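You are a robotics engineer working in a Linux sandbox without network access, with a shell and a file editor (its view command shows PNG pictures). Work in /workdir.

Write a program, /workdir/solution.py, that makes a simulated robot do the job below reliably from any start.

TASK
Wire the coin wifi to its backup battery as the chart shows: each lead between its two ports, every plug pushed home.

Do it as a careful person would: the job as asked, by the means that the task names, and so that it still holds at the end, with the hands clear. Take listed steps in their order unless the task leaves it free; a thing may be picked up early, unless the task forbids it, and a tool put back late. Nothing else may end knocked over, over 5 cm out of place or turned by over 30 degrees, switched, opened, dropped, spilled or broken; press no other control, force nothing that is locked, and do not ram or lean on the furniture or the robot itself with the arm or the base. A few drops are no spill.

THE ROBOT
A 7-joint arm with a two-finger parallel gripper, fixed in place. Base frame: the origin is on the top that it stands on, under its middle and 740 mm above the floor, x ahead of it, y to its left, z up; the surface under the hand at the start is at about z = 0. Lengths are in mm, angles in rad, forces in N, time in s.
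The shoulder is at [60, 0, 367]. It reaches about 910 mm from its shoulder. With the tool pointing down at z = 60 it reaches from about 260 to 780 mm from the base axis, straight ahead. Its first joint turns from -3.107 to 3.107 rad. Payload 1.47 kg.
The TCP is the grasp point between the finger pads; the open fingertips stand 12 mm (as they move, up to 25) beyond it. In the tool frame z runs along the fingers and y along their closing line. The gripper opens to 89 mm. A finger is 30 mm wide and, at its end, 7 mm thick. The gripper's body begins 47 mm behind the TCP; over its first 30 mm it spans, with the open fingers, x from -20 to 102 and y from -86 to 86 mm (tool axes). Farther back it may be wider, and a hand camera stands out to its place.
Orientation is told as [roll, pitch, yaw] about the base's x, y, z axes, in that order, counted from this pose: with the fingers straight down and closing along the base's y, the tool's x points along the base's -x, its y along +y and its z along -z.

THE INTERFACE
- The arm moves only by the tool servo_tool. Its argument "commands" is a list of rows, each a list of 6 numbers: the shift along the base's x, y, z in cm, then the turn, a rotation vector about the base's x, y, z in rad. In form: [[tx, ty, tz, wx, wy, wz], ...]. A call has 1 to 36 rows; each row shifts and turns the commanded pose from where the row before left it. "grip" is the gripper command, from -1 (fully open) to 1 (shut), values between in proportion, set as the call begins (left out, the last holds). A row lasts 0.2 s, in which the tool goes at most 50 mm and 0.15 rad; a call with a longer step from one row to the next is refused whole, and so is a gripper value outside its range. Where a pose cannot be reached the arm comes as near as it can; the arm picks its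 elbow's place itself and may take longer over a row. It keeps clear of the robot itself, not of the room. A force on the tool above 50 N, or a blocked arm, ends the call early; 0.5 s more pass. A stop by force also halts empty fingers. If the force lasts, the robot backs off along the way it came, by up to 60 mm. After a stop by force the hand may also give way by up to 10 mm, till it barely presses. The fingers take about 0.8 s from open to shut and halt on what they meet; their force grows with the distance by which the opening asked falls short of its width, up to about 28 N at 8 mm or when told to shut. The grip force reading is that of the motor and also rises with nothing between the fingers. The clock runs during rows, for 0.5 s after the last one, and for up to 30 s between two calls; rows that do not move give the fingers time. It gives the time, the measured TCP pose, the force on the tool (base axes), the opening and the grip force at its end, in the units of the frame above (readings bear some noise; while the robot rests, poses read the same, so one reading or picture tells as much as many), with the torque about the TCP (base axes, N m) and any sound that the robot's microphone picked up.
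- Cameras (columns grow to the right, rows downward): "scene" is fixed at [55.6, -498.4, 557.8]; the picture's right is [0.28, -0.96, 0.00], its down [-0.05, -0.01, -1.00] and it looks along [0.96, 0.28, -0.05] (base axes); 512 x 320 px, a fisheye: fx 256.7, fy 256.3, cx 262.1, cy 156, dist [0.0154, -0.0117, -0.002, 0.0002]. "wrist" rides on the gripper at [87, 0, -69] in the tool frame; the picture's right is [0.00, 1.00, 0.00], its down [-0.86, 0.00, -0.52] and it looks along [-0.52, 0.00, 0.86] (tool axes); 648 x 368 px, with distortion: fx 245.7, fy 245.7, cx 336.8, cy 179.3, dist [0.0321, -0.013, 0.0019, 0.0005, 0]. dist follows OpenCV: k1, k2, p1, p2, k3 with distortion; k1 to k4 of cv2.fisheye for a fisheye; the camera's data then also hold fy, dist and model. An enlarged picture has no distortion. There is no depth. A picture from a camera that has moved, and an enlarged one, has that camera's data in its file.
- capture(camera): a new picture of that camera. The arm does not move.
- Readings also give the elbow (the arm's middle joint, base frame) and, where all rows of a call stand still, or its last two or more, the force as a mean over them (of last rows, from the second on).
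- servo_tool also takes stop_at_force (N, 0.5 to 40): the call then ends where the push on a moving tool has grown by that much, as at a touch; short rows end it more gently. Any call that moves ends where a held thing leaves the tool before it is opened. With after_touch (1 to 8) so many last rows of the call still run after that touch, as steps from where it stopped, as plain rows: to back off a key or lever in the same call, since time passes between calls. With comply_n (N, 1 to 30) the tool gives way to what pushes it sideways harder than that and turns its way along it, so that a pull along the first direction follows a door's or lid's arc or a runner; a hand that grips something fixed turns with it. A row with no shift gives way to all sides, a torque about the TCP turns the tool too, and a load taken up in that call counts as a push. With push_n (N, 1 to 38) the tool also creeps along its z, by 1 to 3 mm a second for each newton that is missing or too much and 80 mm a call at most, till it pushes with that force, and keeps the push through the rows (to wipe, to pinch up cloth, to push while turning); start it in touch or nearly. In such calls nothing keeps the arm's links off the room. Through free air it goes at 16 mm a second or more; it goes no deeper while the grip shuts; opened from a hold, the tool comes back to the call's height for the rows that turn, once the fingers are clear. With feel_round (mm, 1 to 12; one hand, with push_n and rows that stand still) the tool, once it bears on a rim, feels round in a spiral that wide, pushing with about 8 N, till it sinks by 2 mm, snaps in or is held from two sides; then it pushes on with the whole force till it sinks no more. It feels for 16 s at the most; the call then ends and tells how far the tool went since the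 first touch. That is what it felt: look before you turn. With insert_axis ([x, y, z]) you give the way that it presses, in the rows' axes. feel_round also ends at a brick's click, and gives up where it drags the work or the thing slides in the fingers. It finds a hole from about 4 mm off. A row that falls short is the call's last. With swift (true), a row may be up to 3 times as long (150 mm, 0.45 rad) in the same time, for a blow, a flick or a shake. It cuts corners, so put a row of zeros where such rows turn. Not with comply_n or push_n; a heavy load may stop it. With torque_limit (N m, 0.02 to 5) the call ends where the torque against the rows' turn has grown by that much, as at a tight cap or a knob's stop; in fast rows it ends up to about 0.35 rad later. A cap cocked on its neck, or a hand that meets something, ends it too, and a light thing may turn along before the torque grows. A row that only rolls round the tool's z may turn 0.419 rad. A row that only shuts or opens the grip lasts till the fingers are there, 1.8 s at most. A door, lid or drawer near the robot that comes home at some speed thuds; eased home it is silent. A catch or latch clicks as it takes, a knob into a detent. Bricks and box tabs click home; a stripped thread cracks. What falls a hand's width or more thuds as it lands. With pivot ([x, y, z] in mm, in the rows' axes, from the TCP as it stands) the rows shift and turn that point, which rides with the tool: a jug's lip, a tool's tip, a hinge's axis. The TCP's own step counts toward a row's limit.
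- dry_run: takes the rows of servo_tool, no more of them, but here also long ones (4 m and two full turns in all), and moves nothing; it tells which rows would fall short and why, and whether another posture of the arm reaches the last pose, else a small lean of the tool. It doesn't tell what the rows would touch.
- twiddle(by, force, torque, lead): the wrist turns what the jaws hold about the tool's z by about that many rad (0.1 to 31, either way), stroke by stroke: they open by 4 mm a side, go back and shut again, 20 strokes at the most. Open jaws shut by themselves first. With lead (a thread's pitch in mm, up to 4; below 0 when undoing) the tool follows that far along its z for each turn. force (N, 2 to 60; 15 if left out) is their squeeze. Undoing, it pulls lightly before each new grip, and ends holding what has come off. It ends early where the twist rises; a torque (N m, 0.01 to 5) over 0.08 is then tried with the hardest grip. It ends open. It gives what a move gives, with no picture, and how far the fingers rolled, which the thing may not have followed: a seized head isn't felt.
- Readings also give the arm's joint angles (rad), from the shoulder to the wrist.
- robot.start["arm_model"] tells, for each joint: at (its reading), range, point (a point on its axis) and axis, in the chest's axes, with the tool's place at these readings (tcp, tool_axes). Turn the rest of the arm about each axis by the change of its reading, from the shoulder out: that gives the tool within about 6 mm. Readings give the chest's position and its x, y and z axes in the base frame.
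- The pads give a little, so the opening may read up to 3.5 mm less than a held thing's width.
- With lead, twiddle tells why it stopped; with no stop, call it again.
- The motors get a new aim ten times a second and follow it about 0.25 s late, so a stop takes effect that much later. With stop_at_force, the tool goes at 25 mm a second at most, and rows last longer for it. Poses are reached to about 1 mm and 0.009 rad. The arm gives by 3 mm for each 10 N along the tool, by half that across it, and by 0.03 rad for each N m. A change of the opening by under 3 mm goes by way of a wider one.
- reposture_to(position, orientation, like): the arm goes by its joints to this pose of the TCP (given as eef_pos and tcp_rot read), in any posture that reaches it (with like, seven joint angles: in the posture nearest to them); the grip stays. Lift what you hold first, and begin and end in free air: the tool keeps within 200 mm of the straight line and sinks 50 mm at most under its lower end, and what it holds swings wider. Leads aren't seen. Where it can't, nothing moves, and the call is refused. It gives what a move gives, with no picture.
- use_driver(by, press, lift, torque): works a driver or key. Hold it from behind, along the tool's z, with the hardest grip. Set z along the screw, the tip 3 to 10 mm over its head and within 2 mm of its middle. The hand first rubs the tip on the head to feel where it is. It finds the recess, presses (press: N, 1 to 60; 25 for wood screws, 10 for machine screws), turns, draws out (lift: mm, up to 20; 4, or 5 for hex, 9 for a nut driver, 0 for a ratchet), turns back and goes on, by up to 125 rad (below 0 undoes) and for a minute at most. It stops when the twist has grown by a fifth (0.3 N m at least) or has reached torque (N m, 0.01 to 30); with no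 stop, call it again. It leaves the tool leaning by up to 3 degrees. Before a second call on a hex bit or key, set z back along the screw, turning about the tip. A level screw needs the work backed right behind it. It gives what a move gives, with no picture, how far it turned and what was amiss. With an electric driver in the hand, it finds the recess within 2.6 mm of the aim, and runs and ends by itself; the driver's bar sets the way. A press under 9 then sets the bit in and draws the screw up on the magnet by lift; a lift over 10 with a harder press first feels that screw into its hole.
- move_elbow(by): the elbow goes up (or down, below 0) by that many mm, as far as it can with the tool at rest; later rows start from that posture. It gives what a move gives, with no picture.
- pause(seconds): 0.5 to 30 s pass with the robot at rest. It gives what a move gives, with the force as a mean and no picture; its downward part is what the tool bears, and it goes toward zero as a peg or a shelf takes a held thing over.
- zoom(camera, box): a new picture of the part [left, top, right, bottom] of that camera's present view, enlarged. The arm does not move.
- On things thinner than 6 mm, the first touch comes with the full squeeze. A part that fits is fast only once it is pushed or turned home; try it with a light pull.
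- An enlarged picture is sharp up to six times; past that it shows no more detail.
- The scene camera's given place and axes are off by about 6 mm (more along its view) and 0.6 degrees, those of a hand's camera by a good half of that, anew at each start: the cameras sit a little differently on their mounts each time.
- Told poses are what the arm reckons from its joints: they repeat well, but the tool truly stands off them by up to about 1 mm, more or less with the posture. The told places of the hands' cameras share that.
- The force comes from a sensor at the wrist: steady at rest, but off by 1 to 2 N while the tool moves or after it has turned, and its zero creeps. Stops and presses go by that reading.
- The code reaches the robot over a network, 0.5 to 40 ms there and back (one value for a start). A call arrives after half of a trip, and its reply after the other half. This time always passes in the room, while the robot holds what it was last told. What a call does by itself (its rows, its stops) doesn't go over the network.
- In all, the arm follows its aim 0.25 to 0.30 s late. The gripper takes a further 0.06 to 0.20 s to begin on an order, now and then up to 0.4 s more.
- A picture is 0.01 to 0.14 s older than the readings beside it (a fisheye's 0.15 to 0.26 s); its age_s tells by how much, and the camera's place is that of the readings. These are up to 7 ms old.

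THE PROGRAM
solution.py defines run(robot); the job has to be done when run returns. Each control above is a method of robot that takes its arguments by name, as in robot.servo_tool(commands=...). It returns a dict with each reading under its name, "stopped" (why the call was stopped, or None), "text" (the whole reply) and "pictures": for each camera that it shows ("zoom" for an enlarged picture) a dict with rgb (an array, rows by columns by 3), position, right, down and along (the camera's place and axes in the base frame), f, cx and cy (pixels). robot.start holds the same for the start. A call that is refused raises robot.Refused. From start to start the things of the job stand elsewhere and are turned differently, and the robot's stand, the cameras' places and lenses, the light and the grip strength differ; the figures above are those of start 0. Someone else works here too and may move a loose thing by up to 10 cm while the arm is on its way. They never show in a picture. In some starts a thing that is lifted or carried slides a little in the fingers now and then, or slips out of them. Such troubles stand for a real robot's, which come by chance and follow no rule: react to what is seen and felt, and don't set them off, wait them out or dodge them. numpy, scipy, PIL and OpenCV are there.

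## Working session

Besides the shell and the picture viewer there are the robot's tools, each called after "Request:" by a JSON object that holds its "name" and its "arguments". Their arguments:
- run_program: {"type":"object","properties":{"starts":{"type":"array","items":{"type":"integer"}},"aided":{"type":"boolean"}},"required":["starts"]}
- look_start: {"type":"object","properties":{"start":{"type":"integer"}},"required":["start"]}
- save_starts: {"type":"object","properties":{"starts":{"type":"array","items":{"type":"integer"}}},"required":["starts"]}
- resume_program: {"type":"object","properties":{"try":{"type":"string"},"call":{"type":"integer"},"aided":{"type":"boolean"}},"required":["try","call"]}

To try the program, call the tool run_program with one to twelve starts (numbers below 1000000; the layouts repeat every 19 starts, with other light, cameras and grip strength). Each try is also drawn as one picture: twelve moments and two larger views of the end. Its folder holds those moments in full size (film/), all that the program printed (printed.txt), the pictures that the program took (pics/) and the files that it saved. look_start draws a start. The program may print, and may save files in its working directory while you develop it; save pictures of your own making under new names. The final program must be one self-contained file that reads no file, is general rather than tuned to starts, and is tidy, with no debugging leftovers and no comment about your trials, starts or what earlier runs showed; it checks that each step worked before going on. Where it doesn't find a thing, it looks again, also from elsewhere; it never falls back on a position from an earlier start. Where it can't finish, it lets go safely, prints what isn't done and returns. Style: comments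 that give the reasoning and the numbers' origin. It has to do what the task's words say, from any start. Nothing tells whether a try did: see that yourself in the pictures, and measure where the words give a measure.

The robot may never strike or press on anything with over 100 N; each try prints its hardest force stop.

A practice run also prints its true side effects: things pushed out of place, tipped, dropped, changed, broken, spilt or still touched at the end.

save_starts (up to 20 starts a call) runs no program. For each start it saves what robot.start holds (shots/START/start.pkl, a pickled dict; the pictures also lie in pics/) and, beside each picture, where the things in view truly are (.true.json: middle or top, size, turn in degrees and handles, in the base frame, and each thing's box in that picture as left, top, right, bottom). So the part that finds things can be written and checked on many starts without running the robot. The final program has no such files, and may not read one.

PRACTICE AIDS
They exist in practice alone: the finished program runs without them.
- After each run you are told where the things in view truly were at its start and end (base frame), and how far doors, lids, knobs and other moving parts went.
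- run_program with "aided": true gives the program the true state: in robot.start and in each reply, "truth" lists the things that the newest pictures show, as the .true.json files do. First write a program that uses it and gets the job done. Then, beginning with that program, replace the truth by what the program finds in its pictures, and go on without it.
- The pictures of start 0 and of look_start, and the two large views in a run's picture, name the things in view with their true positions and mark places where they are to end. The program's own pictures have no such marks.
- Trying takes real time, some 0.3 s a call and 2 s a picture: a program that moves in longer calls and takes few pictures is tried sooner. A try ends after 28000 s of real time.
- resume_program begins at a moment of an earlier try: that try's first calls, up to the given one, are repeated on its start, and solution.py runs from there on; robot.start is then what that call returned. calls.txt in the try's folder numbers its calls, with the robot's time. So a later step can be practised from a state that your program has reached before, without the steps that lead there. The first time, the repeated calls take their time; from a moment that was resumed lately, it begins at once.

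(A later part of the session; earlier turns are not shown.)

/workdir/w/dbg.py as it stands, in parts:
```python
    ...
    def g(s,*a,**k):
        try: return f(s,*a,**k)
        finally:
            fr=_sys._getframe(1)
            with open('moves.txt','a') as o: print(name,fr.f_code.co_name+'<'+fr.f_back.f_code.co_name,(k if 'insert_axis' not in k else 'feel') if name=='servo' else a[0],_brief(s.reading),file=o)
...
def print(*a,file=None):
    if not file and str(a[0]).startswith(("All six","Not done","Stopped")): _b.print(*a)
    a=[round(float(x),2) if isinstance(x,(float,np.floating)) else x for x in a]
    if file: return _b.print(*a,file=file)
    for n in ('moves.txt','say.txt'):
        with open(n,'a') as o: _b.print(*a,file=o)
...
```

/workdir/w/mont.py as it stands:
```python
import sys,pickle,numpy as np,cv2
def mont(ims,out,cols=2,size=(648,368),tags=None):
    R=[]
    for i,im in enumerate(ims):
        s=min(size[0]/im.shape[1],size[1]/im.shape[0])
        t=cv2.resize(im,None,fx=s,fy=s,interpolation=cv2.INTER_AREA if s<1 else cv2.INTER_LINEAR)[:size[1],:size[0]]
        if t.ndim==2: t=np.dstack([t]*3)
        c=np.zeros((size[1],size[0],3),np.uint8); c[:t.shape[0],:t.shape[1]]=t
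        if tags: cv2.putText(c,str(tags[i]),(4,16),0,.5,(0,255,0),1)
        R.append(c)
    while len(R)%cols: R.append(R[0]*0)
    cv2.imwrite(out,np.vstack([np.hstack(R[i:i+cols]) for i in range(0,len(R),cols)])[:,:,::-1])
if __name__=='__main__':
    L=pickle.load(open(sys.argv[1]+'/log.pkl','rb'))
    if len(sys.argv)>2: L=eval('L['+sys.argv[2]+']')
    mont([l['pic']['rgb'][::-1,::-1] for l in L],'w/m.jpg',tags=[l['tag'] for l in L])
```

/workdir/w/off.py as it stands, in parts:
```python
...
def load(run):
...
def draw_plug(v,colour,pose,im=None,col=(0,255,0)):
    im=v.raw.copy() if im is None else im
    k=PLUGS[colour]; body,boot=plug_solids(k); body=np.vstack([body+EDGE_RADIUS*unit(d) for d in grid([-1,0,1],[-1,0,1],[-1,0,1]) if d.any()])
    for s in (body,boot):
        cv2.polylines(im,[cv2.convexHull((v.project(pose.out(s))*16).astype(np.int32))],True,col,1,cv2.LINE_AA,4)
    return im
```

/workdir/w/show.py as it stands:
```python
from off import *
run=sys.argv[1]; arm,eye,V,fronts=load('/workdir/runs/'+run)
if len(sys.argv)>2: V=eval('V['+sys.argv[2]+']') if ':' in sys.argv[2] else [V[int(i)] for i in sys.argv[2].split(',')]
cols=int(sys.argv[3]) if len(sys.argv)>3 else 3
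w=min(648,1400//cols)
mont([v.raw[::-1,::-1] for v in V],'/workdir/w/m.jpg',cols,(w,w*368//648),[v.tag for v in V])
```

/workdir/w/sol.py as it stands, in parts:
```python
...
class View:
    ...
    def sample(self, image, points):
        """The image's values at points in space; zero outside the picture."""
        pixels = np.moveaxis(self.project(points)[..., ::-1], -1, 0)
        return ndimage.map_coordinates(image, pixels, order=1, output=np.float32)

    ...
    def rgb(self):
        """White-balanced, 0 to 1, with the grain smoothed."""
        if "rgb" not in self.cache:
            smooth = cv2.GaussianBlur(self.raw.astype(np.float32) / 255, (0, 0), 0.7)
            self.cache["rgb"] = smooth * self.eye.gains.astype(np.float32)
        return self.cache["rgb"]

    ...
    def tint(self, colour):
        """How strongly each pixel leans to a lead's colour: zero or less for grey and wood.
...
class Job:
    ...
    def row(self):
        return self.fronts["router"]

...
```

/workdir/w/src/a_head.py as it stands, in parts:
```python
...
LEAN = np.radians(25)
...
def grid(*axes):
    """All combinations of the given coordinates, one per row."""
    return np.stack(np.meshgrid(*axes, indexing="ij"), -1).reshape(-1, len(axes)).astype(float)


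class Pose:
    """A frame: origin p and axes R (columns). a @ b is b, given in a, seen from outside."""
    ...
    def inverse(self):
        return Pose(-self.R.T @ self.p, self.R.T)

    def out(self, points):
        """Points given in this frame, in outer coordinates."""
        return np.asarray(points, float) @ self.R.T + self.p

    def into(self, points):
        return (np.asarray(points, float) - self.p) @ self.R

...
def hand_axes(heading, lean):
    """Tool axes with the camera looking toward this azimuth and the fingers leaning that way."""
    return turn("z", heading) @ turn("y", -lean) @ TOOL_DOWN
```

```bash
cd /workdir; for s in 13 9; do echo "--- $s"; cat runs/010_start$s/say.txt | sed 's/np.float64//g' | cut -c1-150; done
```

```text
--- 13
== red lead to battery 12 V 2
top 1.0 [ 1.37  0.61 -0.65]
covered False chain False [-46.62 337.56   5.85] 84.23
move by plug Grip(lean=(0.3490658503988659), roll=(0.0), flip=True) [-46.62 337.56   5.85] [-106.76  277.5     6.5 ]
both 0.91 [251.33  92.14   7.86] [  0.19  -2.24 130.18]
closed False 13.1
== red lead to battery 12 V 2
top 1.0 [ 1.68  1.38 -0.35]
covered False chain True [-106.6   278.77    6.15] 85.03
both 1.0 [250.7    9.15   5.55] [  0.13   1.55 130.06]
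closed False 12.9
held [-0.29  0.   -0.1 ] 0.16
held [0.   0.   0.11] -0.26
port 0.97 [0.   0.47 0.45]
touch [-6.59 -0.6  -0.14] 
push [0.1  0.02 0.36] snap
Trying another way: a move was refused: it found no way there; nothing moved
== red lead to router POWER 1
top 1.0 [-0.48 -0.81 -0.15]
covered False chain True [ -81.39 -136.69    6.35] -66.08
both 1.0 [ 562.39 -266.71    5.84] [  2.38   1.36 -20.88]
closed False 12.9
held [-1.04  0.   -0.03] -0.22
held [0.08 0.   0.11] 1.51
port 0.96 [0.   0.36 0.09]
touch [-11.15  -0.46  -0.09] 
felt [-2.82 -0.81  1.71] snap
push [-2.92 -0.78  1.65] snap
== yellow lead to router LAN 2
top 1.0 [0.97 1.   0.38]
covered False chain True [-149.68  127.3     7.88] 94.55
both 0.98 [ 327.42 -128.34    7.27] [ -0.15   1.88 139.54]
closed True 14.7
held [ 1.67 -0.    0.3 ] -0.24
held [ 0.   -0.    0.23] -0.55
port 0.98 [ 0.    0.25 -0.1 ]
touch [-8.74 -0.29 -0.56] 
push [-0.01 -0.67 -0.74] snap
== yellow lead to coin box DATA 1
top 1.0 [-0.94 -1.14  0.5 ]
covered False chain True [ -94.73 -280.83    8.  ] -41.86
both 0.98 [ 655.06 -378.01    7.6 ] [-0.39  0.47  2.95]
closed True 15.2
held [-0.94 -0.    1.27] -3.01
held [-0.7   0.   -7.09] 17.4
held [-0.43  0.    5.37] -13.42
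port 0.35 [0.   0.26 2.6 ]
touch [-10.08  -0.64   0.15] 
push [-0.73 -0.77 -0.14] snap
== blue lead to battery 5 V 2
top 1.0 [ 1.26  0.68 -0.03]
covered False chain True [-158.92  313.28    6.47] 99.53
both 1.0 [188.87  -2.95   5.18] [ -0.72   0.88 144.59]
closed False 13.1
held [-0.58  0.   -0.32] 0.57
held [-0.04 -0.    0.05] -1.01
port 0.97 [0.   0.29 0.35]
touch [-7.15 -0.54 -0.31] 
push [ 1.04 -0.08 -0.18] snap
== blue lead to coin box POWER 1
top 1.0 [ 1.68 -1.67 -0.06]
covered False chain False [ -75.38 -329.91    6.44] -105.58
move by plug Grip(lean=(-0.3490658503988659), roll=(0.0), flip=True) [ -75.38 -329.91    6.44] [-135.45 -269.77    6.5 ]
both 0.99 [ 702.88 -397.73    7.86] [ -0.13   2.33 -60.52]
closed False 13.1
== blue lead to coin box POWER 1
top 1.0 [-0.08 -1.11 -0.06]
covered False chain True [-133.26 -271.63    6.44] -102.85
both 0.98 [ 620.65 -398.57    5.93] [  0.61   5.51 -56.84]
closed False 13.1
held [ 0.46 -0.   -0.4 ] 1.05
held [-0.13 -0.    0.58] -3.82
port 0.96 [ 0.    0.28 -0.27]
touch [-8.93 -0.33 -0.41] 
felt [-2.99  0.6   3.32] 
push [-1.13 -0.25  2.78] snap
in port blue lead to coin box POWER 0.99 [0.32 0.21 0.  ]
in port yellow lead to coin box DATA 1.0 [0.34 0.11 0.  ]
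in port yellow lead to router LAN 1.0 [0.35 0.04 0.01]
in port red lead to router POWER 0.0 [-9.65  0.83 -0.03]
in port red lead to battery 12 V 1.0 [-0.86  0.25  0.  ]
in port blue lead to battery 5 V 0.97 [0.81 0.73 0.01]
== red lead to router POWER 1
top 1.0 [ 1.21  1.2  -0.05]
covered False chain False [-7.58 29.07  6.45] 44.42
move by plug Grip(lean=(0.6981317007977318), roll=(-0.17453292519943295), flip=False) [-7.58 29.07  6.45] [-89.67  51.13   6.5 ]
both 1.0 [497.68 -97.18   5.89] [-2.1   1.19 89.02]
closed False 13.1
== red lead to router POWER 1
top 1.0 [ 1.23  1.18 -0.46]
covered False chain True [-90.48  57.09   6.04] 68.75
both 1.0 [ 419.02 -136.27    5.81] [ -0.23   1.85 113.72]
closed False 12.9
held [-0.59  0.   -0.1 ] 0.06
held [0.   0.   0.11] -0.26
port 0.96 [0.   0.38 0.03]
touch [-7.11 -0.48 -0.33] 
push [-0.4  -0.18 -0.36] snap
in port blue lead to coin box POWER 1.0 [-0.03  0.18  0.  ]
in port yellow lead to coin box DATA 1.0 [0.12 0.03 0.  ]
in port yellow lead to router LAN 1.0 [0.46 0.25 0.01]
in port red lead to router POWER 1.0 [0.68 0.46 0.  ]
in port red lead to battery 12 V 1.0 [-0.99  0.34 -0.  ]
in port blue lead to battery 5 V 0.98 [0.59 0.65 0.01]
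All six plugs are home.
--- 9
== red lead to battery 12 V 2
top 1.0 [1.78 0.07 0.22]
covered False chain True [-171.51  253.35    6.72] 94.17
both 1.0 [188.3  121.11   6.39] [ -0.     2.03 139.08]
closed False 13.2
held [0.14 0.   0.17] -0.34
held [-0.1  -0.    0.34] -2.81
port 0.98 [ 0.    1.19 -0.74]
touch [-9.18 -0.21  0.31] 
felt [-0.68 -0.25  1.68] snap
push [-0.95  0.94  0.82] snap
== red lead to router POWER 1
top 1.0 [-1.48 -2.57  0.03]
covered False chain True [-144.89 -151.41    6.53] -82.51
both 1.0 [ 492.83 -147.01    6.11] [  0.74   1.08 -37.62]
closed False 13.2
held [-0.92 -0.    0.24] -0.79
held [ 0.08  0.   -0.12] 2.3
port 0.96 [ 0.    0.25 -0.65]
touch [-10.9    0.15   0.18] 
felt [-3.18 -0.47  2.64] 
push [-0.88  0.07  0.27] snap
== yellow lead to router LAN 2
top 1.0 [ 3.85 -0.25  0.34]
covered True chain True [-94.33  76.41   7.84] 84.44
move by wire 4 Grip(lean=(0.0), roll=(0.0), flip=False) [-94.33  76.41   7.84] [-176.39   54.23    7.5 ]
wire -1.37 0.02 3.6 -0.2
towed 3.6
== yellow lead to router LAN 2
top 1.0 [5.3  1.95 0.47]
covered False chain True [-177.46   57.75    7.97] 85.74
both 1.0 [321.91 -20.95   5.91] [ -1.25   0.49 130.53]
closed False 15.1
held [-1.4  -0.   -0.58] 0.87
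held [-0.15 -0.   -0.15] -2.58
port 0.98 [ 0.    0.7  -0.57]
touch [-7.57 -0.33 -1.05] 
push [ 0.61 -0.01 -1.07] snap
== yellow lead to coin box DATA 1
top 1.0 [ 0.15 -1.07  0.4 ]
covered False chain True [-133.46 -338.86    7.9 ] -80.08
both 1.0 [ 632.38 -271.8     7.41] [  1.87   3.98 -34.39]
closed False 15.1
held [ 0.31  0.   -0.  ] 0.08
held [0.08 0.   0.44] 0.75
port 0.91 [ 0.    0.03 -0.35]
touch [-12.54  -0.49  -0.06] 
felt [-5.36  0.94  0.61] 
push [-0.9  -0.38 -0.3 ] snap
== blue lead to battery 5 V 2
top 1.0 [ 1.71 -0.15  0.21]
covered True chain False [-25.47 219.03   6.71] 83.97
blue lead to battery 5 V: the hand can get neither at the plug nor at its wire
== blue lead to battery 5 V 2
top 1.0 [ 1.62 -0.49  0.23]
covered True chain False [-25.48 219.29   6.73] 83.91
move by wire 13 Grip(lean=(0.3490658503988659), roll=(0.0), flip=False) [-25.48 219.29   6.73] [-110.53  303.94    6.5 ]
wire -0.01 -0.06 2.9 0.2
towed 2.9
== blue lead to battery 5 V 2
top 1.0 [ 2.68 -0.74  0.46]
covered False chain True [-65.12 279.43   6.96] 58.21
blue lead to battery 5 V: no clear way for the arm
== blue lead to coin box POWER 2
top 1.0 [ 0.27 -0.45 -0.02]
covered False chain True [ -88.28 -390.68    6.48] -87.28
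both 0.94 [ 700.59 -276.89    6.42] [  2.81   7.19 -40.94]
closed False 13.2
held [-3.26  0.    0.78] -2.62
blue lead to coin box POWER: the plug sits badly in the fingers
== blue lead to coin box POWER 2
top 1.0 [ 0.14 -0.26 -0.04]
covered False chain True [ -87.95 -390.83    6.46] -86.49
both 0.96 [ 701.16 -276.72    6.42] [  3.57   5.49 -40.41]
closed False 12.7
held [-2.01  0.    0.31] -1.24
held [-0.02 -0.    0.03] -0.51
port 0.97 [ 0.    0.26 -0.87]
touch [-12.87  -0.22   0.28] 
felt [-3.71  0.1   0.96] snap
push [-3.87  0.18 -0.07] snap
== blue lead to battery 5 V 1
move by wire 16 Grip(lean=(0.0), roll=(0.0), flip=False) [-67.66 277.17   7.35] [-149.71  254.98    6.5 ]
wire 2.87 0.14 3.6 -0.3
towed 3.6
== blue lead to battery 5 V 1
top 1.0 [1.15 0.9  0.53]
covered True chain True [-103.42  205.19    7.03] 21.13
move by wire 13 Grip(lean=(0.0), roll=(0.0), flip=False) [-103.42  205.19    7.03] [-223.35   84.71    6.5 ]
wire -1.75 0.15 3.1 -0.1
towed 3.1
== blue lead to battery 5 V 1
top 1.0 [ 0.66 -3.52  0.6 ]
covered False chain False [-312.27  -19.94    7.1 ] -158.12
move by plug Grip(lean=(0.0), roll=(0.0), flip=False) [-312.27  -19.94    7.1 ] [-263.94  -32.77    6.5 ]
both 1.0 [ 281.07 -172.3     5.6 ] [  -0.11    0.24 -113.19]
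closed False 13.2
== blue lead to battery 5 V 1
top 1.0 [ 0.34 -3.31  0.48]
covered False chain True [-264.99  -31.      6.98] -157.36
both 1.0 [ 322.61 -146.4     6.57] [   0.05    2.06 -112.47]
closed False 13.2
held [-1.78  0.    1.55] -3.95
blue lead to battery 5 V: the plug sits badly in the fingers
== blue lead to battery 5 V 1
move by wire 4 Grip(lean=(0.0), roll=(0.0), flip=False) [-264.18  -32.47    7.33] [-215.85  -45.3     6.5 ]
wire -2.72 0.02 3.1 -0.3
towed 3.1
== blue lead to battery 5 V 1
top 1.0 [ 1.31 -5.07  0.41]
covered False chain True [-221.89  -41.37    6.91] -151.34
both 1.0 [ 360.33 -123.7     5.63] [  -0.15    0.99 -106.44]
closed False 13.2
held [ 2.12  0.   -0.82] 2.43
blue lead to battery 5 V: there is no way from here to the port
== blue lead to battery 5 V 1
top 1.0 [ 0.14 -3.78  0.46]
covered False chain True [-223.76  -39.23    6.96] -151.72
both 1.0 [ 357.64 -123.03    6.94] [  -0.27    2.01 -106.73]
closed False 13.2
held [-1.58 -0.    0.81] -2.24
held [0.19 0.   0.13] 4.37
port 0.97 [ 0.    1.77 -0.24]
touch [-12.78   0.35   0.09] 
felt [-4.92 -0.76  2.83] 
push [-1.34  1.36 -0.25] snap
in port blue lead to coin box POWER 1.0 [ 0.7  -0.18  0.01]
in port yellow lead to coin box DATA 1.0 [ 0.77 -0.49  0.  ]
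in port yellow lead to router LAN 1.0 [0.92 0.26 0.  ]
in port red lead to router POWER 1.0 [1.21 0.1  0.01]
in port red lead to battery 12 V 1.0 [-1.92  0.91  0.  ]
in port blue lead to battery 5 V 0.91 [0.33 0.66 0.02]
All six plugs are home.
```

View /workdir/runs/010_start13/film.png

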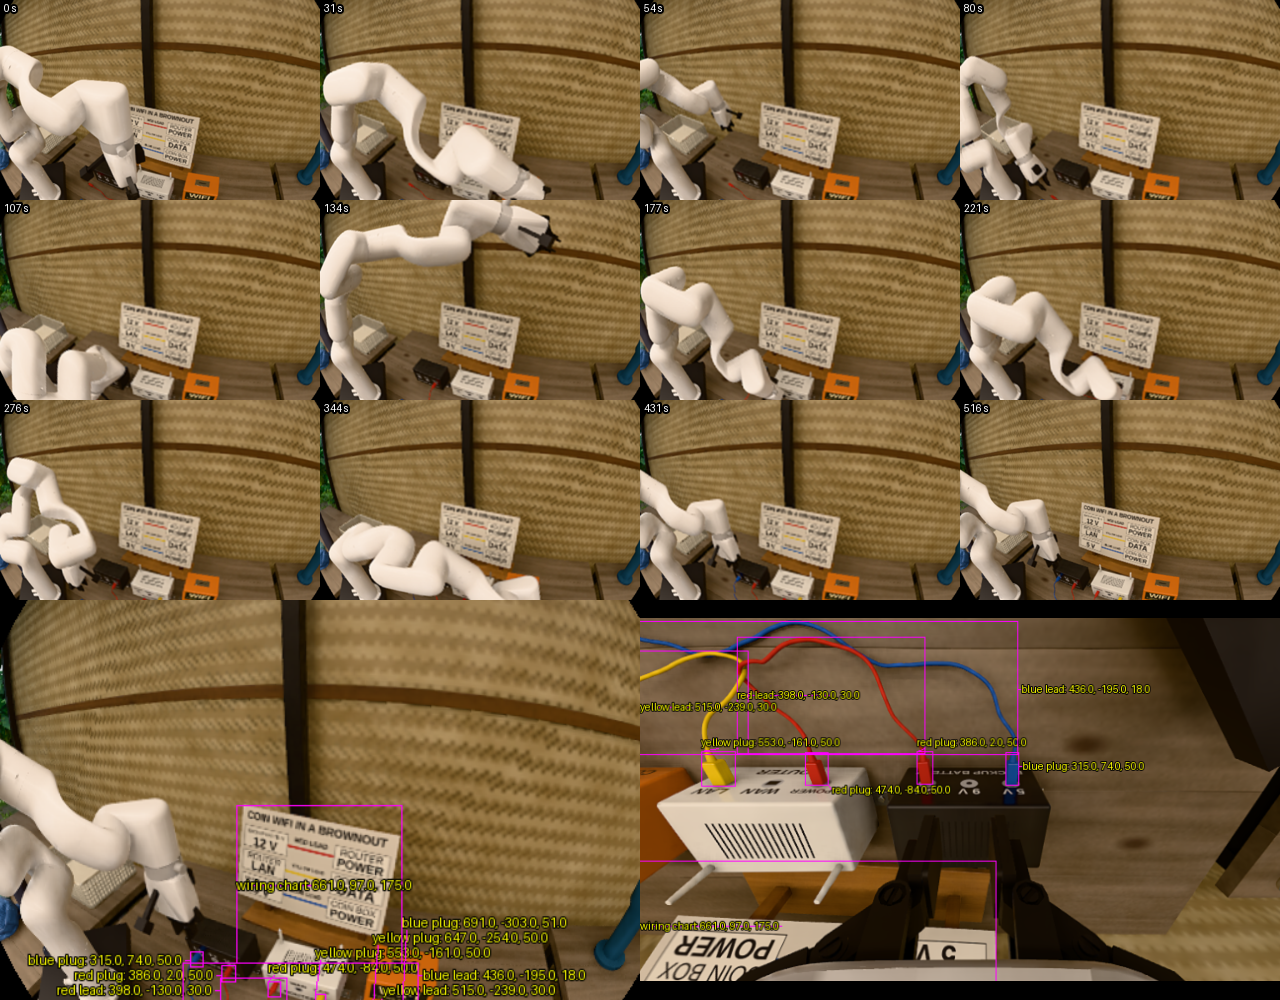

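```bash
cd /workdir/w; cat > tr.py <<'E'
from off import *
arm,eye,V,fronts=load('/workdir/runs/'+sys.argv[1]); row=fronts['router']; last=None
for v in V:
    T=v.e['truth'] or []
    if isinstance(T,dict): T=T.get('things',[])
    s=[(tuple(int(x) for x in row.into(t['centre']).round()),round(t['yaw']),t.get('tilt')) for t in T if t['name']==sys.argv[2]+' plug']
    if s!=last: print(v.tag,v.e['t'],s)
    last=s
E
python3 tr.py 010_start13 red | head -30; grep -n -A14 "touch \[-11.15" ../runs/010_start13/moves.txt | cut -c1-250 | sed 's/stoppe=.*t=/STOP t=/'; grep -n "heard" ../runs/010_start13/moves.txt | sed 's/ .* t=/ t=/; s/eef.*heard/heard/'
```

```text
0 __init__<run 0.0 [((-48, 322, 7), 39, 90), ((-90, -79, 7), 39, 90)]
16 look_over_table<work_on 84.0 [((-109, 264, 7), 40, 90), ((-90, -117, 7), 27, 90)]
20 measure_held<advance 107.2 [((-108, 264, 7), 40, 90), ((-90, -117, 7), 27, 90)]
21 measure_held<insert 115.2 [((-66, 179, 50), -45, 90), ((-87, -126, 7), 62, 90)]
22 look_over_table<work_on 129.4 [((-15, 179, 50), -45, 90), ((-88, -124, 7), 69, 90)]
26 measure_held<advance 151.4 [((-15, 179, 50), -45, 90), ((-87, -125, 7), 69, 90)]
27 measure_held<insert 158.7 [((-15, 179, 50), -45, 90), ((-63, 55, 49), 135, 90)]
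28 look_over_table<work_on 183.8 [((-15, 179, 50), -45, 90), ((-17, 54, 51), 136, 88)]
33 measure_held<insert 211.5 [((-16, 175, 50), -32, 90), ((-17, -32, 7), 95, 89)]
34 look_over_table<work_on 226.3 [((-16, 178, 50), -41, 90), ((-18, 18, 7), 164, 90)]
39 measure_held<insert 248.2 [((-16, 178, 50), -41, 90), ((-18, 18, 7), 161, 90)]
41 look_over_table<work_on 266.7 [((-16, 178, 50), -41, 90), ((-18, 18, 7), 160, 90)]
51 look_over_table<work_on 355.2 [((-16, 178, 50), -41, 90), ((-18, 18, 7), 156, 90)]
56 measure_held<insert 386.6 [((-16, 178, 50), -41, 90), ((-18, 18, 7), 157, 90)]
67 look_over_table<work_on 464.5 [((-16, 178, 50), -41, 90), ((-96, 43, 7), 81, 90)]
71 measure_held<advance 479.9 [((-16, 178, 50), -41, 90), ((-96, 43, 7), -70, 90)]
72 measure_held<insert 486.9 [((-16, 178, 50), -42, 90), ((-64, 55, 50), 179, 90)]
73 zoom_on<look_at_port 503.3 [((-16, 178, 50), -42, 90), ((-15, 55, 50), 77, 90)]
147:touch [-11.15  -0.46  -0.09] 
148-servo insert<advance feel STOP t=176.6 eef_po=[464.5,-95.3,75.3] tcp_ro=[0.066,-0.438,0.736] force=[-0.3,-0.7,-0.3] mean f=[-5.63,-4.83,0.11] wrist_=[-0.02,-0.0
149-felt [-2.82 -0.81  1.71] snap
150-servo slide<insert {} t=177.5 eef_po=[463.9,-95.4,74.7] tcp_ro=[0.005,-0.457,0.785] force=[-0.5,-0.5,-0.9] wrist_=[-0.03,0.0,-0.03] finger=13.1 grip_f=27.7 joint =[-0.176,0.38,-0.129,2.438,1.372,0.459,0.768]
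151-push [-2.92 -0.78  1.65] snap
152-servo set_gap<release {'grip': 0.4157303370786517} t=178.6 eef_po=[464.0,-95.4,74.7] tcp_ro=[0.005,-0.457,0.785] force=[-0.1,0.0,-0.1] mean f=[-0.28,-0.12,-0.3] wrist_=[0.0,-0.01,-0.01] finger=26.0 grip_f=0.1 joint =[-0.175,0.38,-0.129,2.438,1.37
153-servo slide<release {} t=179.8 eef_po=[452.3,-106.0,106.1] tcp_ro=[0.005,-0.457,0.785] force=[-0.4,0.3,-0.3] wrist_=[-0.03,-0.05,-0.04] finger=26.0 grip_f=0.1 joint =[-0.175,0.258,-0.18,2.501,1.222,0.49,0.88]
154-servo slide<rise {} t=180.7 eef_po=[452.1,-106.2,111.8] tcp_ro=[0.003,-0.457,0.785] force=[-0.1,0.2,-0.3] wrist_=[-0.02,-0.02,-0.01] finger=26.0 grip_f=0.1 joint =[-0.171,0.237,-0.185,2.51,1.196,0.494,0.904]
155-take_posture swing<travel [ 0.05 -0.59 -0.16  2.61 -0.17  1.18  2.34] t=183.1 eef_po=[341.1,-53.9,309.6] tcp_ro=[-0.003,0.089,0.787] force=[0.3,0.3,0.2] wrist_=[-0.03,0.05,0.01] finger=26.0 grip_f=0.1 joint =[0.037,-0.595,-0.152,2.609,-0.168,1.18
156-servo settle<look {} t=183.8 eef_po=[341.2,-54.0,309.5] tcp_ro=[-0.002,0.091,0.787] force=[0.1,-0.3,0.1] mean f=[0.14,-0.19,0.19] wrist_=[0.05,0.02,0.01] finger=26.0 grip_f=0.0 joint =[0.037,-0.593,-0.152,2.609,-0.168,1.183,2.335]
157-VIEW 28 look_over_table<work_on
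158-take_posture swing<travel [-0.67  0.7   0.27  1.11 -0.26  1.38  1.95] t=186.3 eef_po=[617.7,-330.2,309.2] tcp_ro=[0.0,0.093,0.789] force=[-0.3,-0.1,0.2] wrist_=[0.02,-0.03,0.0] finger=26.0 grip_f=0.1 joint =[-0.632,0.7,0.216,1.105,-0.23,1.382,1.9
159-servo settle<look {} t=187.0 eef_po=[617.8,-330.0,309.0] tcp_ro=[0.0,0.093,0.789] force=[0.1,-0.2,0.2] mean f=[0.13,-0.21,0.16] wrist_=[0.04,0.03,-0.01] finger=26.0 grip_f=0.1 joint =[-0.632,0.7,0.215,1.108,-0.23,1.381,1.937]
160-VIEW 29 look_over_table<work_on
161-== yellow lead to router LAN 2
102:servo t=123.5 heard=snap
148:servo t=176.6 heard=snap
185:take_posture t=210.4 heard=pop
193:servo t=221.2 heard=snap
234:servo t=259.4 heard=snap
281:servo t=307.9 heard=snap
360:servo t=413.4 heard=snap
453:servo t=495.7 heard=snap
```

```bash
cd /workdir; sed -n 176,190p runs/010_start13/moves.txt | cut -c1-200; python3 w/show.py 010_start13 28,30,31,32,33,34,39,40,71 3
```

```text
servo set_gap<close_on {'grip': 1.0} t=203.6 eef_po=[348.2,-145.8,34.6] tcp_ro=[-0.002,-0.436,2.44] force=[-0.1,0.0,1.6] mean f=[-0.18,-0.12,1.35] wrist_=[0.01,0.01,-0.01] finger=14.7 grip_f=28.1 join
closed True 14.7
VIEW 32 measure_held<advance
held [ 1.67 -0.    0.3 ] -0.24
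servo slide<carry {} t=204.8 eef_po=[359.3,-155.8,40.5] tcp_ro=[-0.002,-0.436,2.44] force=[-0.3,-0.1,-0.1] wrist_=[0.02,0.02,-0.02] finger=14.7 grip_f=28.0 joint =[-0.459,0.513,-0.056,2.307,0.159,0.75
servo slide<carry {} t=206.4 eef_po=[347.8,-145.4,106.6] tcp_ro=[-0.004,-0.433,2.44] force=[0.4,-0.1,-0.3] wrist_=[0.0,0.01,-0.01] finger=14.7 grip_f=27.7 joint =[-0.438,0.284,-0.073,2.393,0.131,0.895
take_posture follow<carry [-0.47  0.36 -0.11  2.27  0.32  0.92  0.28] t=207.3 eef_po=[387.0,-170.3,106.8] tcp_ro=[0.002,-0.43,2.023] force=[-0.6,0.2,0.4] wrist_=[-0.06,-0.05,-0.03] finger=14.7 grip_f=
take_posture follow<carry [-0.46  0.41 -0.17  2.21  0.53  0.88  0.49] t=208.3 eef_po=[424.5,-188.6,106.1] tcp_ro=[-0.005,-0.433,1.616] force=[-0.4,0.5,-0.5] wrist_=[0.06,-0.01,0.0] finger=14.7 grip_f=
take_posture follow<carry [-0.45  0.43 -0.17  2.19  0.73  0.78  0.73] t=209.3 eef_po=[459.7,-197.6,103.8] tcp_ro=[0.016,-0.44,1.208] force=[-2.5,7.7,-2.4] wrist_=[0.15,0.09,0.15] finger=15.2 grip_f=27
take_posture follow<carry [-0.46  0.45 -0.11  2.19  0.91  0.61  1.01] t=210.4 eef_po=[498.3,-212.3,105.1] tcp_ro=[0.007,-0.435,0.784] force=[-3.1,2.1,-0.5] wrist_=[0.24,-0.01,0.0] finger=15.2 grip_f=2
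servo slide<insert {} t=211.5 eef_po=[506.4,-206.3,76.5] tcp_ro=[-0.002,-0.436,0.787] force=[-2.0,1.6,0.5] wrist_=[0.08,0.05,0.0] finger=15.2 grip_f=28.3 joint =[-0.461,0.532,-0.073,2.159,0.988,0.557,
VIEW 33 measure_held<insert
held [ 0.   -0.    0.23] -0.55
port 0.98 [ 0.    0.25 -0.1 ]
servo slide<insert {} t=212.8 eef_po=[527.3,-185.2,76.9] tcp_ro=[-0.004,-0.427,0.787] force=[-1.6,0.3,0.2] wrist_=[0.07,-0.04,-0.01] finger=15.2 grip_f=27.4 joint =[-0.407,0.545,-0.058,2.138,0.988,0.5
```

View /workdir/w/m.jpg

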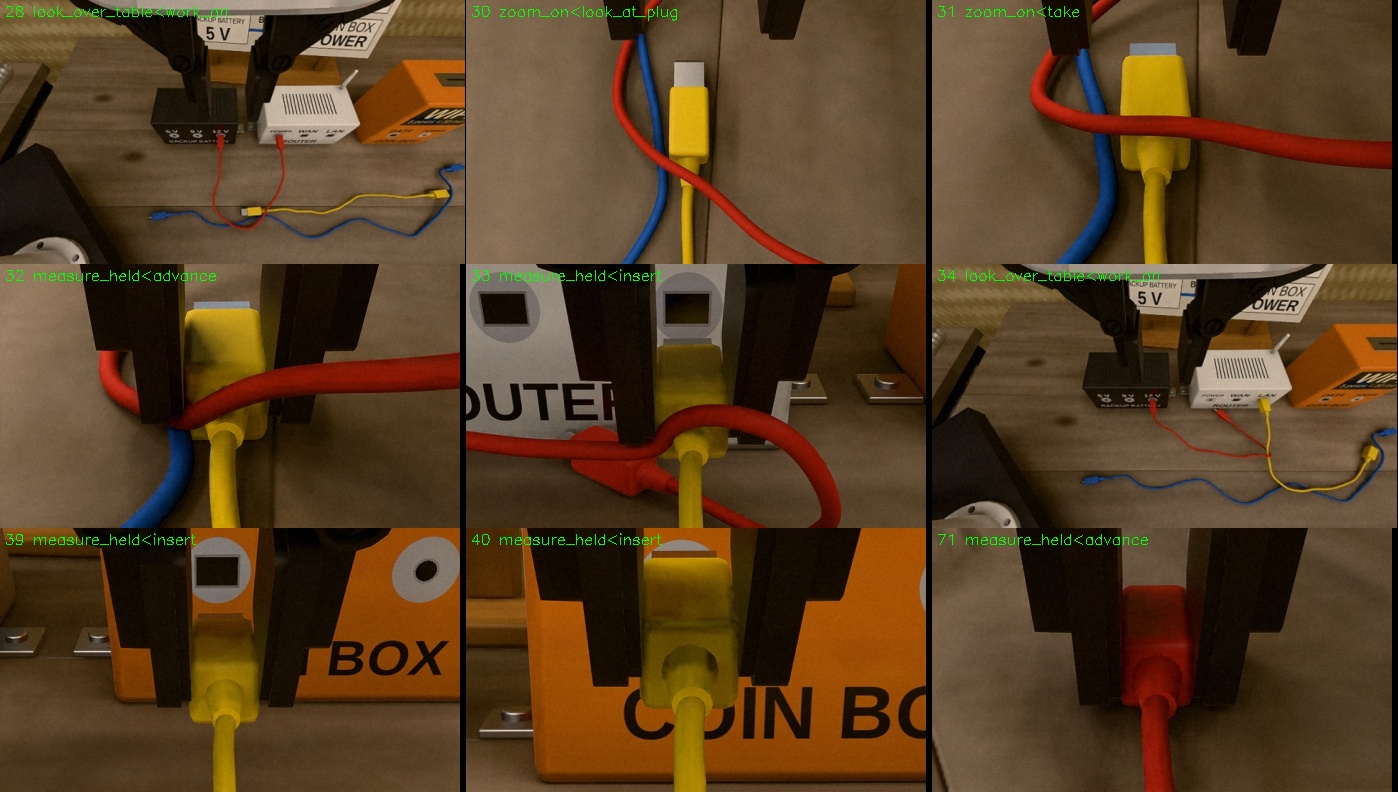

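```bash
cd /workdir/w; cat > t16.py <<'E'
from off import *
import pickle
def fits(run):
    F=[]
    with open(run+'/fits.pkl','rb') as f:
        while True:
            try: F.append(pickle.load(f))
            except EOFError: return F
for s,i in ((13,39),):
    arm,eye,V,fronts=load(f'/workdir/runs/010_start{s}'); v=V[i]
    A=hand_axes(0,LEAN); held=Pose(np.array([-30,0,-2.8])-A@[15,0,25.4],A).inverse(); g=v.tool@held
    zs=np.arange(-5,13,.7); P=g.out(grid([-2],[2],zs))
    print(s,i,eye.gains); print((np.array([zs/255]+[v.sample(v.rgb[...,c],P) for c in range(3)]+[v.sample(v.tint('yellow'),P)/2.55])*255).round().astype(int))
E
python3 t16.py; cd ..; for s in 0 2 4 7; do echo "--- $s"; grep -vE "^(top|both|port|closed F|in port)" runs/010_start$s/say.txt | sed 's/np.float64//g; s/Grip(.*)//' | awk '/^(==|All)/{printf "\n"} {printf "%s | ", $0}' | sed 's/  */ /g; s/ lead to//; s/covered False chain True//'; done
```

```text
13 39 [0.91 0.99 1.12]
[[ -5  -4  -4  -3  -2  -1  -1   0   1   1   2   3   3   4   5   6   6   7   8   8   9  10  10  11  12  13]
 [127 112  98  90  88  85  87  85  82  85  76  67  64  67  67  73  72  83  82  95 125 124 127 114 110 108]
 [106  93  79  70  67  62  64  62  59  60  53  43  37  37  39  42  44  55  48  52  67  66  71 109 111 112]
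 [  4   1   0   0   0   0   2   2   2   3   1   0   0   0   1   2   0   5  15   8   2   1   8 109 119 118]
 [ 60  58  52  44  40  35  35  34  31  27  28  15   5   2   4   2  11  16  -8  -6  -4  -3  -4  -6  -8  -8]]
--- 0

== red battery 12 V 2 |  [-125.57 254.68 6.19] 85.1 | held [-0.31 -0. 0. ] -0.1 | held [-0.02 -0. 0.13] -0.76 | touch [-5.75 -0.13 0. ] | push [ 1.13 0.49 -0.37] snap | 
== red router POWER 1 |  [-127.77 -162.91 6.54] -91.68 | closed True 13.2 | held [-2.54 -0. 2.21] -5.72 | red lead to router POWER: the plug sits badly in the fingers | 
== red router POWER 1 |  [-128.1 -162.98 6.55] -89.61 | closed True 13.2 | held [ 0.73 -0. 0.26] -0.39 | held [-0.05 -0. -0.72] 0.81 | touch [-4.35 0.33 -0.56] | push [ 4.26 0.52 -1.39] snap | 
== yellow router LAN 2 |  [-93.4 48.67 8.42] 96.18 | held [ 0.66 0. -0.23] 0.68 | held [-0.06 0. -0.14] -1.01 | touch [-7.54 0.09 -0.42] | push [ 1.66 0.31 -0.8 ] snap | 
== yellow coin box DATA 1 |  [ -46.52 -350.8 8.11] -58.29 | held [0.42 0. 0.29] -0.5 | held [-0.07 -0. -0.68] 0.04 | touch [-9.62 -0.15 -0.07] | push [ 1.28 0.19 -0.75] snap | 
== blue battery 5 V 2 |  [-168.11 212.93 6.93] 94.23 | closed True 12.8 | held [ 0.29 0. -0.01] 0.1 | held [-0.04 0. -0.5 ] 0.28 | touch [-5.21 0.19 -0.3 ] | push [ 3.22 1.07 -1.62] snap | 
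== blue coin box POWER 1 |  [-119.24 -320.74 6.7 ] -81.97 | held [-1.5 -0. 1.51] -3.85 | blue lead to coin box POWER: there is no way from here to the port | 
== blue coin box POWER 1 |  [-121.31 -320.95 6.72] -82.13 | held [ 1.7 -0. -0.08] 0.66 | held [-0.15 0. -0.69] -1.94 | touch [-6.42 0.01 -0.2 ] | push [ 2.35 0.12 -0.58] snap | 
All six plugs are home. | --- 2

== red battery 12 V 2 | covered False chain False [-21.72 288.01 6.84] 86.98 | move by wire 13 [-21.72 288.01 6.84] [-137.58 319.26 6.5 ] | wire -2.77 -0.03 3.3 -0.3 | towed 3.3 | 
== red battery 12 V 2 |  [-103.81 309.84 6.63] 63.66 | held [0.3 0. 0.33] -0.65 | held [-0.01 -0. -0.31] 0.51 | touch [-5.44 -0.65 -0.4 ] | push [ 1.46 -0.25 0.05] snap | 
== red router POWER 1 |  [-54.84 -92.98 6.84] -71.93 | held [0.32 0. 0.11] -0.15 | held [ 0.12 -0. 0.62] 1.44 | touch [-8.21 0.2 -0.03] | felt [-1.95 -0.27 1.09] snap | push [-1.97 -0.34 1.01] snap | 
== yellow router LAN 2 |  [-90.9 -4.97 8.38] 92.05 | held [ 1.4 -0. 0.32] -0.26 | held [-0.03 -0. -0.29] 0.02 | touch [-6.87 -0.54 -0.52] | push [ 1.76 -0.41 -0.13] snap | 
== yellow coin box DATA 1 |  [ -81.97 -365.44 7.97] -64.22 | held [ 0.99 -0. -0.09] 0.49 | held [0.1 0. 0.64] 0.97 | touch [-10.36 -0.67 0.21] | push [-1.5 -0.38 0.62] snap | 
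== blue battery 5 V 2 |  [-201.84 279.39 7.07] 89.62 | held [0.77 0. 0.28] -0.39 | held [-0.05 -0. -0.27] -0.48 | touch [-4.4 -0.3 -0.21] | push [ 2.51 -0.28 -0.52] snap | 
== blue coin box POWER 1 |  [-209.68 -310.99 6.91] -89.03 | held [0.47 0. 0.17] -0.23 | held [0.14 0. 0.69] 1.94 | touch [-9.13 0.01 -0.02] | felt [-3.26 0.1 0.79] snap | push [-3.17 -0.06 0.47] snap | 
All six plugs are home. | --- 4

== red battery 12 V 2 | covered False chain False [-25.98 227.15 7.39] 81.69 | move by wire 13 [-25.98 227.15 7.39] [-190.08 271.57 6.5 ] | wire -2.5 0.0 2.8 -0.1 | towed 2.8 | 
== red battery 12 V 2 |  [-128.39 234.25 7.7 ] 34.32 | closed True 13.2 | held [-0.16 -0. 0.17] -0.42 | held [0.06 0. 0.14] 1.0 | touch [-5.28 -0.21 -0.23] | push [ 1.72 -0.82 -0.79] snap | 
== red router POWER 1 |  [-137.68 -139.83 7.09] -69.37 | held [-0.97 -0. 0.22] -0.77 | held [0.09 0. 0.21] 1.73 | touch [-9.32 -0.11 -0.13] | felt [-4.14 0.59 1.18] | push [ 0.22 -0.42 0.57] snap | 
== yellow router LAN 2 | covered True chain True [-120.65 106.3 7.87] 94.67 | move by wire 7 [-120.65 106.3 7.87] [-142.86 24.25 7.5 ] | wire -1.94 0.0 3.6 -0.4 | towed 3.6 | 
== yellow router LAN 2 |  [-141.06 32.61 8.12] 98.93 | held [ 0.29 -0. 0.12] -0.17 | held [-0.2 -0. 0.11] -4.1 | touch [-6.82 -0.6 -0.4 ] | push [ 1.13 -0.75 -0.33] snap | 
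== yellow coin box DATA 1 |  [ -82.43 -358.11 8.23] -69.31 | held [-0.8 0. -0.07] -0.07 | held [0.08 0. 0.45] 0.74 | touch [-10.04 -0.58 -0.3 ] | push [-1.4 -0.01 0.09] snap | 
== blue battery 5 V 2 |  [-112.91 318.02 7.04] 76.1 | held [-0.02 0. 0.22] -0.5 | held [-0.16 -0. 0.59] -4.27 | touch [-4.41 -0.42 -0.57] | push [ 2.55 -0.82 0.19] snap | 
== blue coin box POWER 1 |  [-228.6 -311.51 7.02] -96.11 | held [-0.04 0. 0.55] -1.23 | held [ 0.01 -0. 0.53] -1.02 | touch [-8.64 -0.07 -0.01] | felt [-2.07 0.38 0.16] snap | push [-2.16 0.33 0.15] snap | 
All six plugs are home. | --- 7

== red battery 12 V 2 |  [-123.85 214.18 6.72] 88.32 | held [ 0.47 -0. 0.17] -0.23 | held [-0. 0. -0.] 0.0 | touch [-7.24 -0.45 0.31] | push [-0.33 0.04 -0.87] snap | 
== red router POWER 1 |  [-139.73 -171.17 6.53] -87.31 | closed True 12.9 | held [ 1.81 -0. -0.14] 0.82 | held [-0.07 -0. -0.46] -0.47 | touch [-4.55 0.66 0.5 ] | push [ 2.67 -0.1 -0.6 ] snap | 
== yellow router LAN 2 |  [-104.19 80.97 8.01] 75.05 | yellow lead to router LAN: two looks at the plug disagree | 
== yellow router LAN 2 |  [-103.45 79.6 7.79] 79.24 | yellow lead to router LAN: two looks at the plug disagree | 
== yellow router LAN 2 |  [-101.67 79.93 7.94] 81.18 | closed True 14.8 | held [ 0.6 -0. 0.11] -0.08 | held [ 0.06 -0. 0.36] 0.5 | touch [-8.85 -0.01 0.03] | push [-0.28 -0.4 0.1 ] snap | 
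== yellow coin box DATA 1 |  [-135.28 -331.16 8.36] -72.27 | held [-0.19 -0. 0.17] -0.41 | held [-0.04 -0. -0.5 ] 0.28 | touch [-7.54 -0.05 -0.33] | push [ 1.1 -0.03 -0.14] snap | 
== blue battery 5 V 2 | covered False chain False [-127.23 412.54 6.67] 96.85 | move by wire 16 [-127.23 412.54 6.67] [-127.07 292.54 6.5 ] | wire 0.23 0.03 2.7 0.0 | towed 2.7 | 
== blue battery 5 V 2 | covered False chain False [-111.02 346.63 6.61] 86.43 | move by plug [-111.02 346.63 6.61] [-153.42 272.96 6.5 ] | 
== blue battery 5 V 2 | covered False chain False [-177.28 343.36 6.75] 100.49 | move by wire 4 [-177.28 343.36 6.75] [-202.23 300.02 6.5 ] | wire 0.71 0.03 3.1 -0.3 | towed 3.1 | 
== blue coin box POWER 2 | covered False chain False [ -42.27 -292.17 6.73] -99.03 | move by plug [ -42.27 -292.17 6.73] [-127.27 -292.28 6.5 ] | blue lead to coin box POWER: the fingers closed to 0.0 mm, which is not the plug's width | 
== blue coin box POWER 2 | covered False chain False [ -36.26 -295.37 6.72] -96.44 | move by wire 28 [ -36.26 -295.37 6.72] [-156.26 -295.53 6.5 ] | wire 0.53 0.01 2.7 0.1 | towed 2.3 | 
== blue coin box POWER 2 | covered False chain False [ -52.74 -267.63 6.68] -45.27 | move by plug [ -52.74 -267.63 6.68] [-137.74 -267.74 6.5 ] | 
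== blue battery 5 V 2 | move by wire 4 [-216. 314.73 7.53] [-259.27 289.67 6.5 ] | blue lead to battery 5 V: a move was refused: it found no way there; nothing moved | 
== blue battery 5 V 2 | covered False chain False [-217.42 314.11 6.73] 111.63 | move by plug [-217.42 314.11 6.73] [-260.69 289.06 6.5 ] | 
== blue battery 5 V 2 |  [-267.27 287.82 6.93] 119.49 | held [ 0.17 0. -0.17] 0.42 | held [ 0.02 -0. 0.3 ] -0.26 | touch [-6.57 0.06 -0.05] | push [-0.15 0.49 -0.44] snap | 
== blue coin box POWER 1 | move by wire 4 [-143.5 -274.78 8.35] [-168.56 -231.51 6.5 ] | wire 0.86 0.04 3.1 -0.2 | towed 3.1 | 
== blue coin box POWER 1 |  [-165.31 -231.18 6.89] -68.63 | held [0.93 0. 0.11] 0.03 | held [-0.06 -0. -0.58] 0.03 | touch [-5.16 0.01 -0.38] | push [ 1.72 0.14 -0.37] snap | 
All six plugs are home. | 
```

```bash
cd /workdir/w; cat > sf.py <<'E'
"""sf.py run 'expr on f' [cols] [max]: overlays of logged fits"""
from off import *
def fits(run):
    F=[]
    with open(run+'/fits.pkl','rb') as f:
        while True:
            try: F.append(pickle.load(f))
            except EOFError: return F
if __name__=='__main__':
    ims=[];tags=[]
    for run in sorted(glob.glob('/workdir/runs/'+sys.argv[1])):
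        F=[f for f in fits(run) if eval(sys.argv[2],dict(f))]
        if not F: continue
        arm,eye,V,fronts=load(run)
        for f in F:
            for i in f['views']:
                v=V[i]; im=draw_plug(v,f['colour'],Pose(*f['guess']),None,(255,255,255))
                ims.append(draw_plug(v,f['colour'],Pose(*f['pose']),im)[::-1,::-1]); tags.append(f"{run.split('start')[-1]} v{i} {f['by']} {f['agreement']:.2f}")
    cols=int(sys.argv[3]) if len(sys.argv)>3 else 3; n=int(sys.argv[4]) if len(sys.argv)>4 else 12; w=min(648,1400//cols)
    print(len(ims)); mont(ims[:n],'/workdir/w/m.jpg',cols,(w,w*368//648),tags[:n])
E
python3 sf.py '010_*' 'by=="take" and agreement<0.95' 4 16; grep "by plug" ../runs/010_start7/say.txt | sed 's/np.float64//g'; grep -h -B2 "refused" ../runs/010_*/moves.txt | cut -c1-110,190-290
```

```text
8
move by plug Grip(lean=(0.6981317007977318), roll=(0.17453292519943295), flip=False) [-111.02  346.63    6.61] [-153.42  272.96    6.5 ]
move by plug Grip(lean=(0.3490658503988659), roll=(0.4188790204786391), flip=False) [ -42.27 -292.17    6.73] [-127.27 -292.28    6.5 ]
move by plug Grip(lean=(0.3490658503988659), roll=(0.0), flip=False) [ -52.74 -267.63    6.68] [-137.74 -267.74    6.5 ]
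move by plug Grip(lean=(0.6981317007977318), roll=(-0.29670597283903605), flip=False) [-217.42  314.11    6.73] [-260.69  289.06    6.5 ]
take_posture swing<swing [-0.11  0.79 -0.7   1.1   0.39  1.41  1.64] t=131.6 eef_po=[705.4,-211.5,642.2] tcp_r6.0 grip_f=0.1 joint =[0.665,0.154,-0.956,1.648,1.48,0.084,0.677]
take_posture swing<swing [ 0.71  0.16 -1.01  1.65  1.5   0.1   0.67] t=132.4 eef_po=[705.2,-211.9,642.8] tcp_r6.0 grip_f=0.1 joint =[0.663,0.154,-0.955,1.646,1.487,0.084,0.672]
Trying another way: a move was refused: it found no way there; nothing moved
--
take_posture swing<travel [-1.04  0.4  -0.84  1.25 -1.3  -0.07  1.6 ] t=436.6 eef_po=[149.2,-669.3,285.1] tcp_0.1,0.23,0.08] finger=26.1 grip_f=0.1 joint =[-1.58,0.801,0.204,1.014,-0.061,1.326,1.721]
take_posture swing<travel [-1.58  0.8   0.2   1.01 -0.06  1.33  1.72] t=438.8 eef_po=[149.2,-669.2,285.1] tcp_1 grip_f=0.1 joint =[-1.58,0.801,0.204,1.014,-0.061,1.326,1.721]
blue lead to battery 5 V: a move was refused: it found no way there; nothing moved
```

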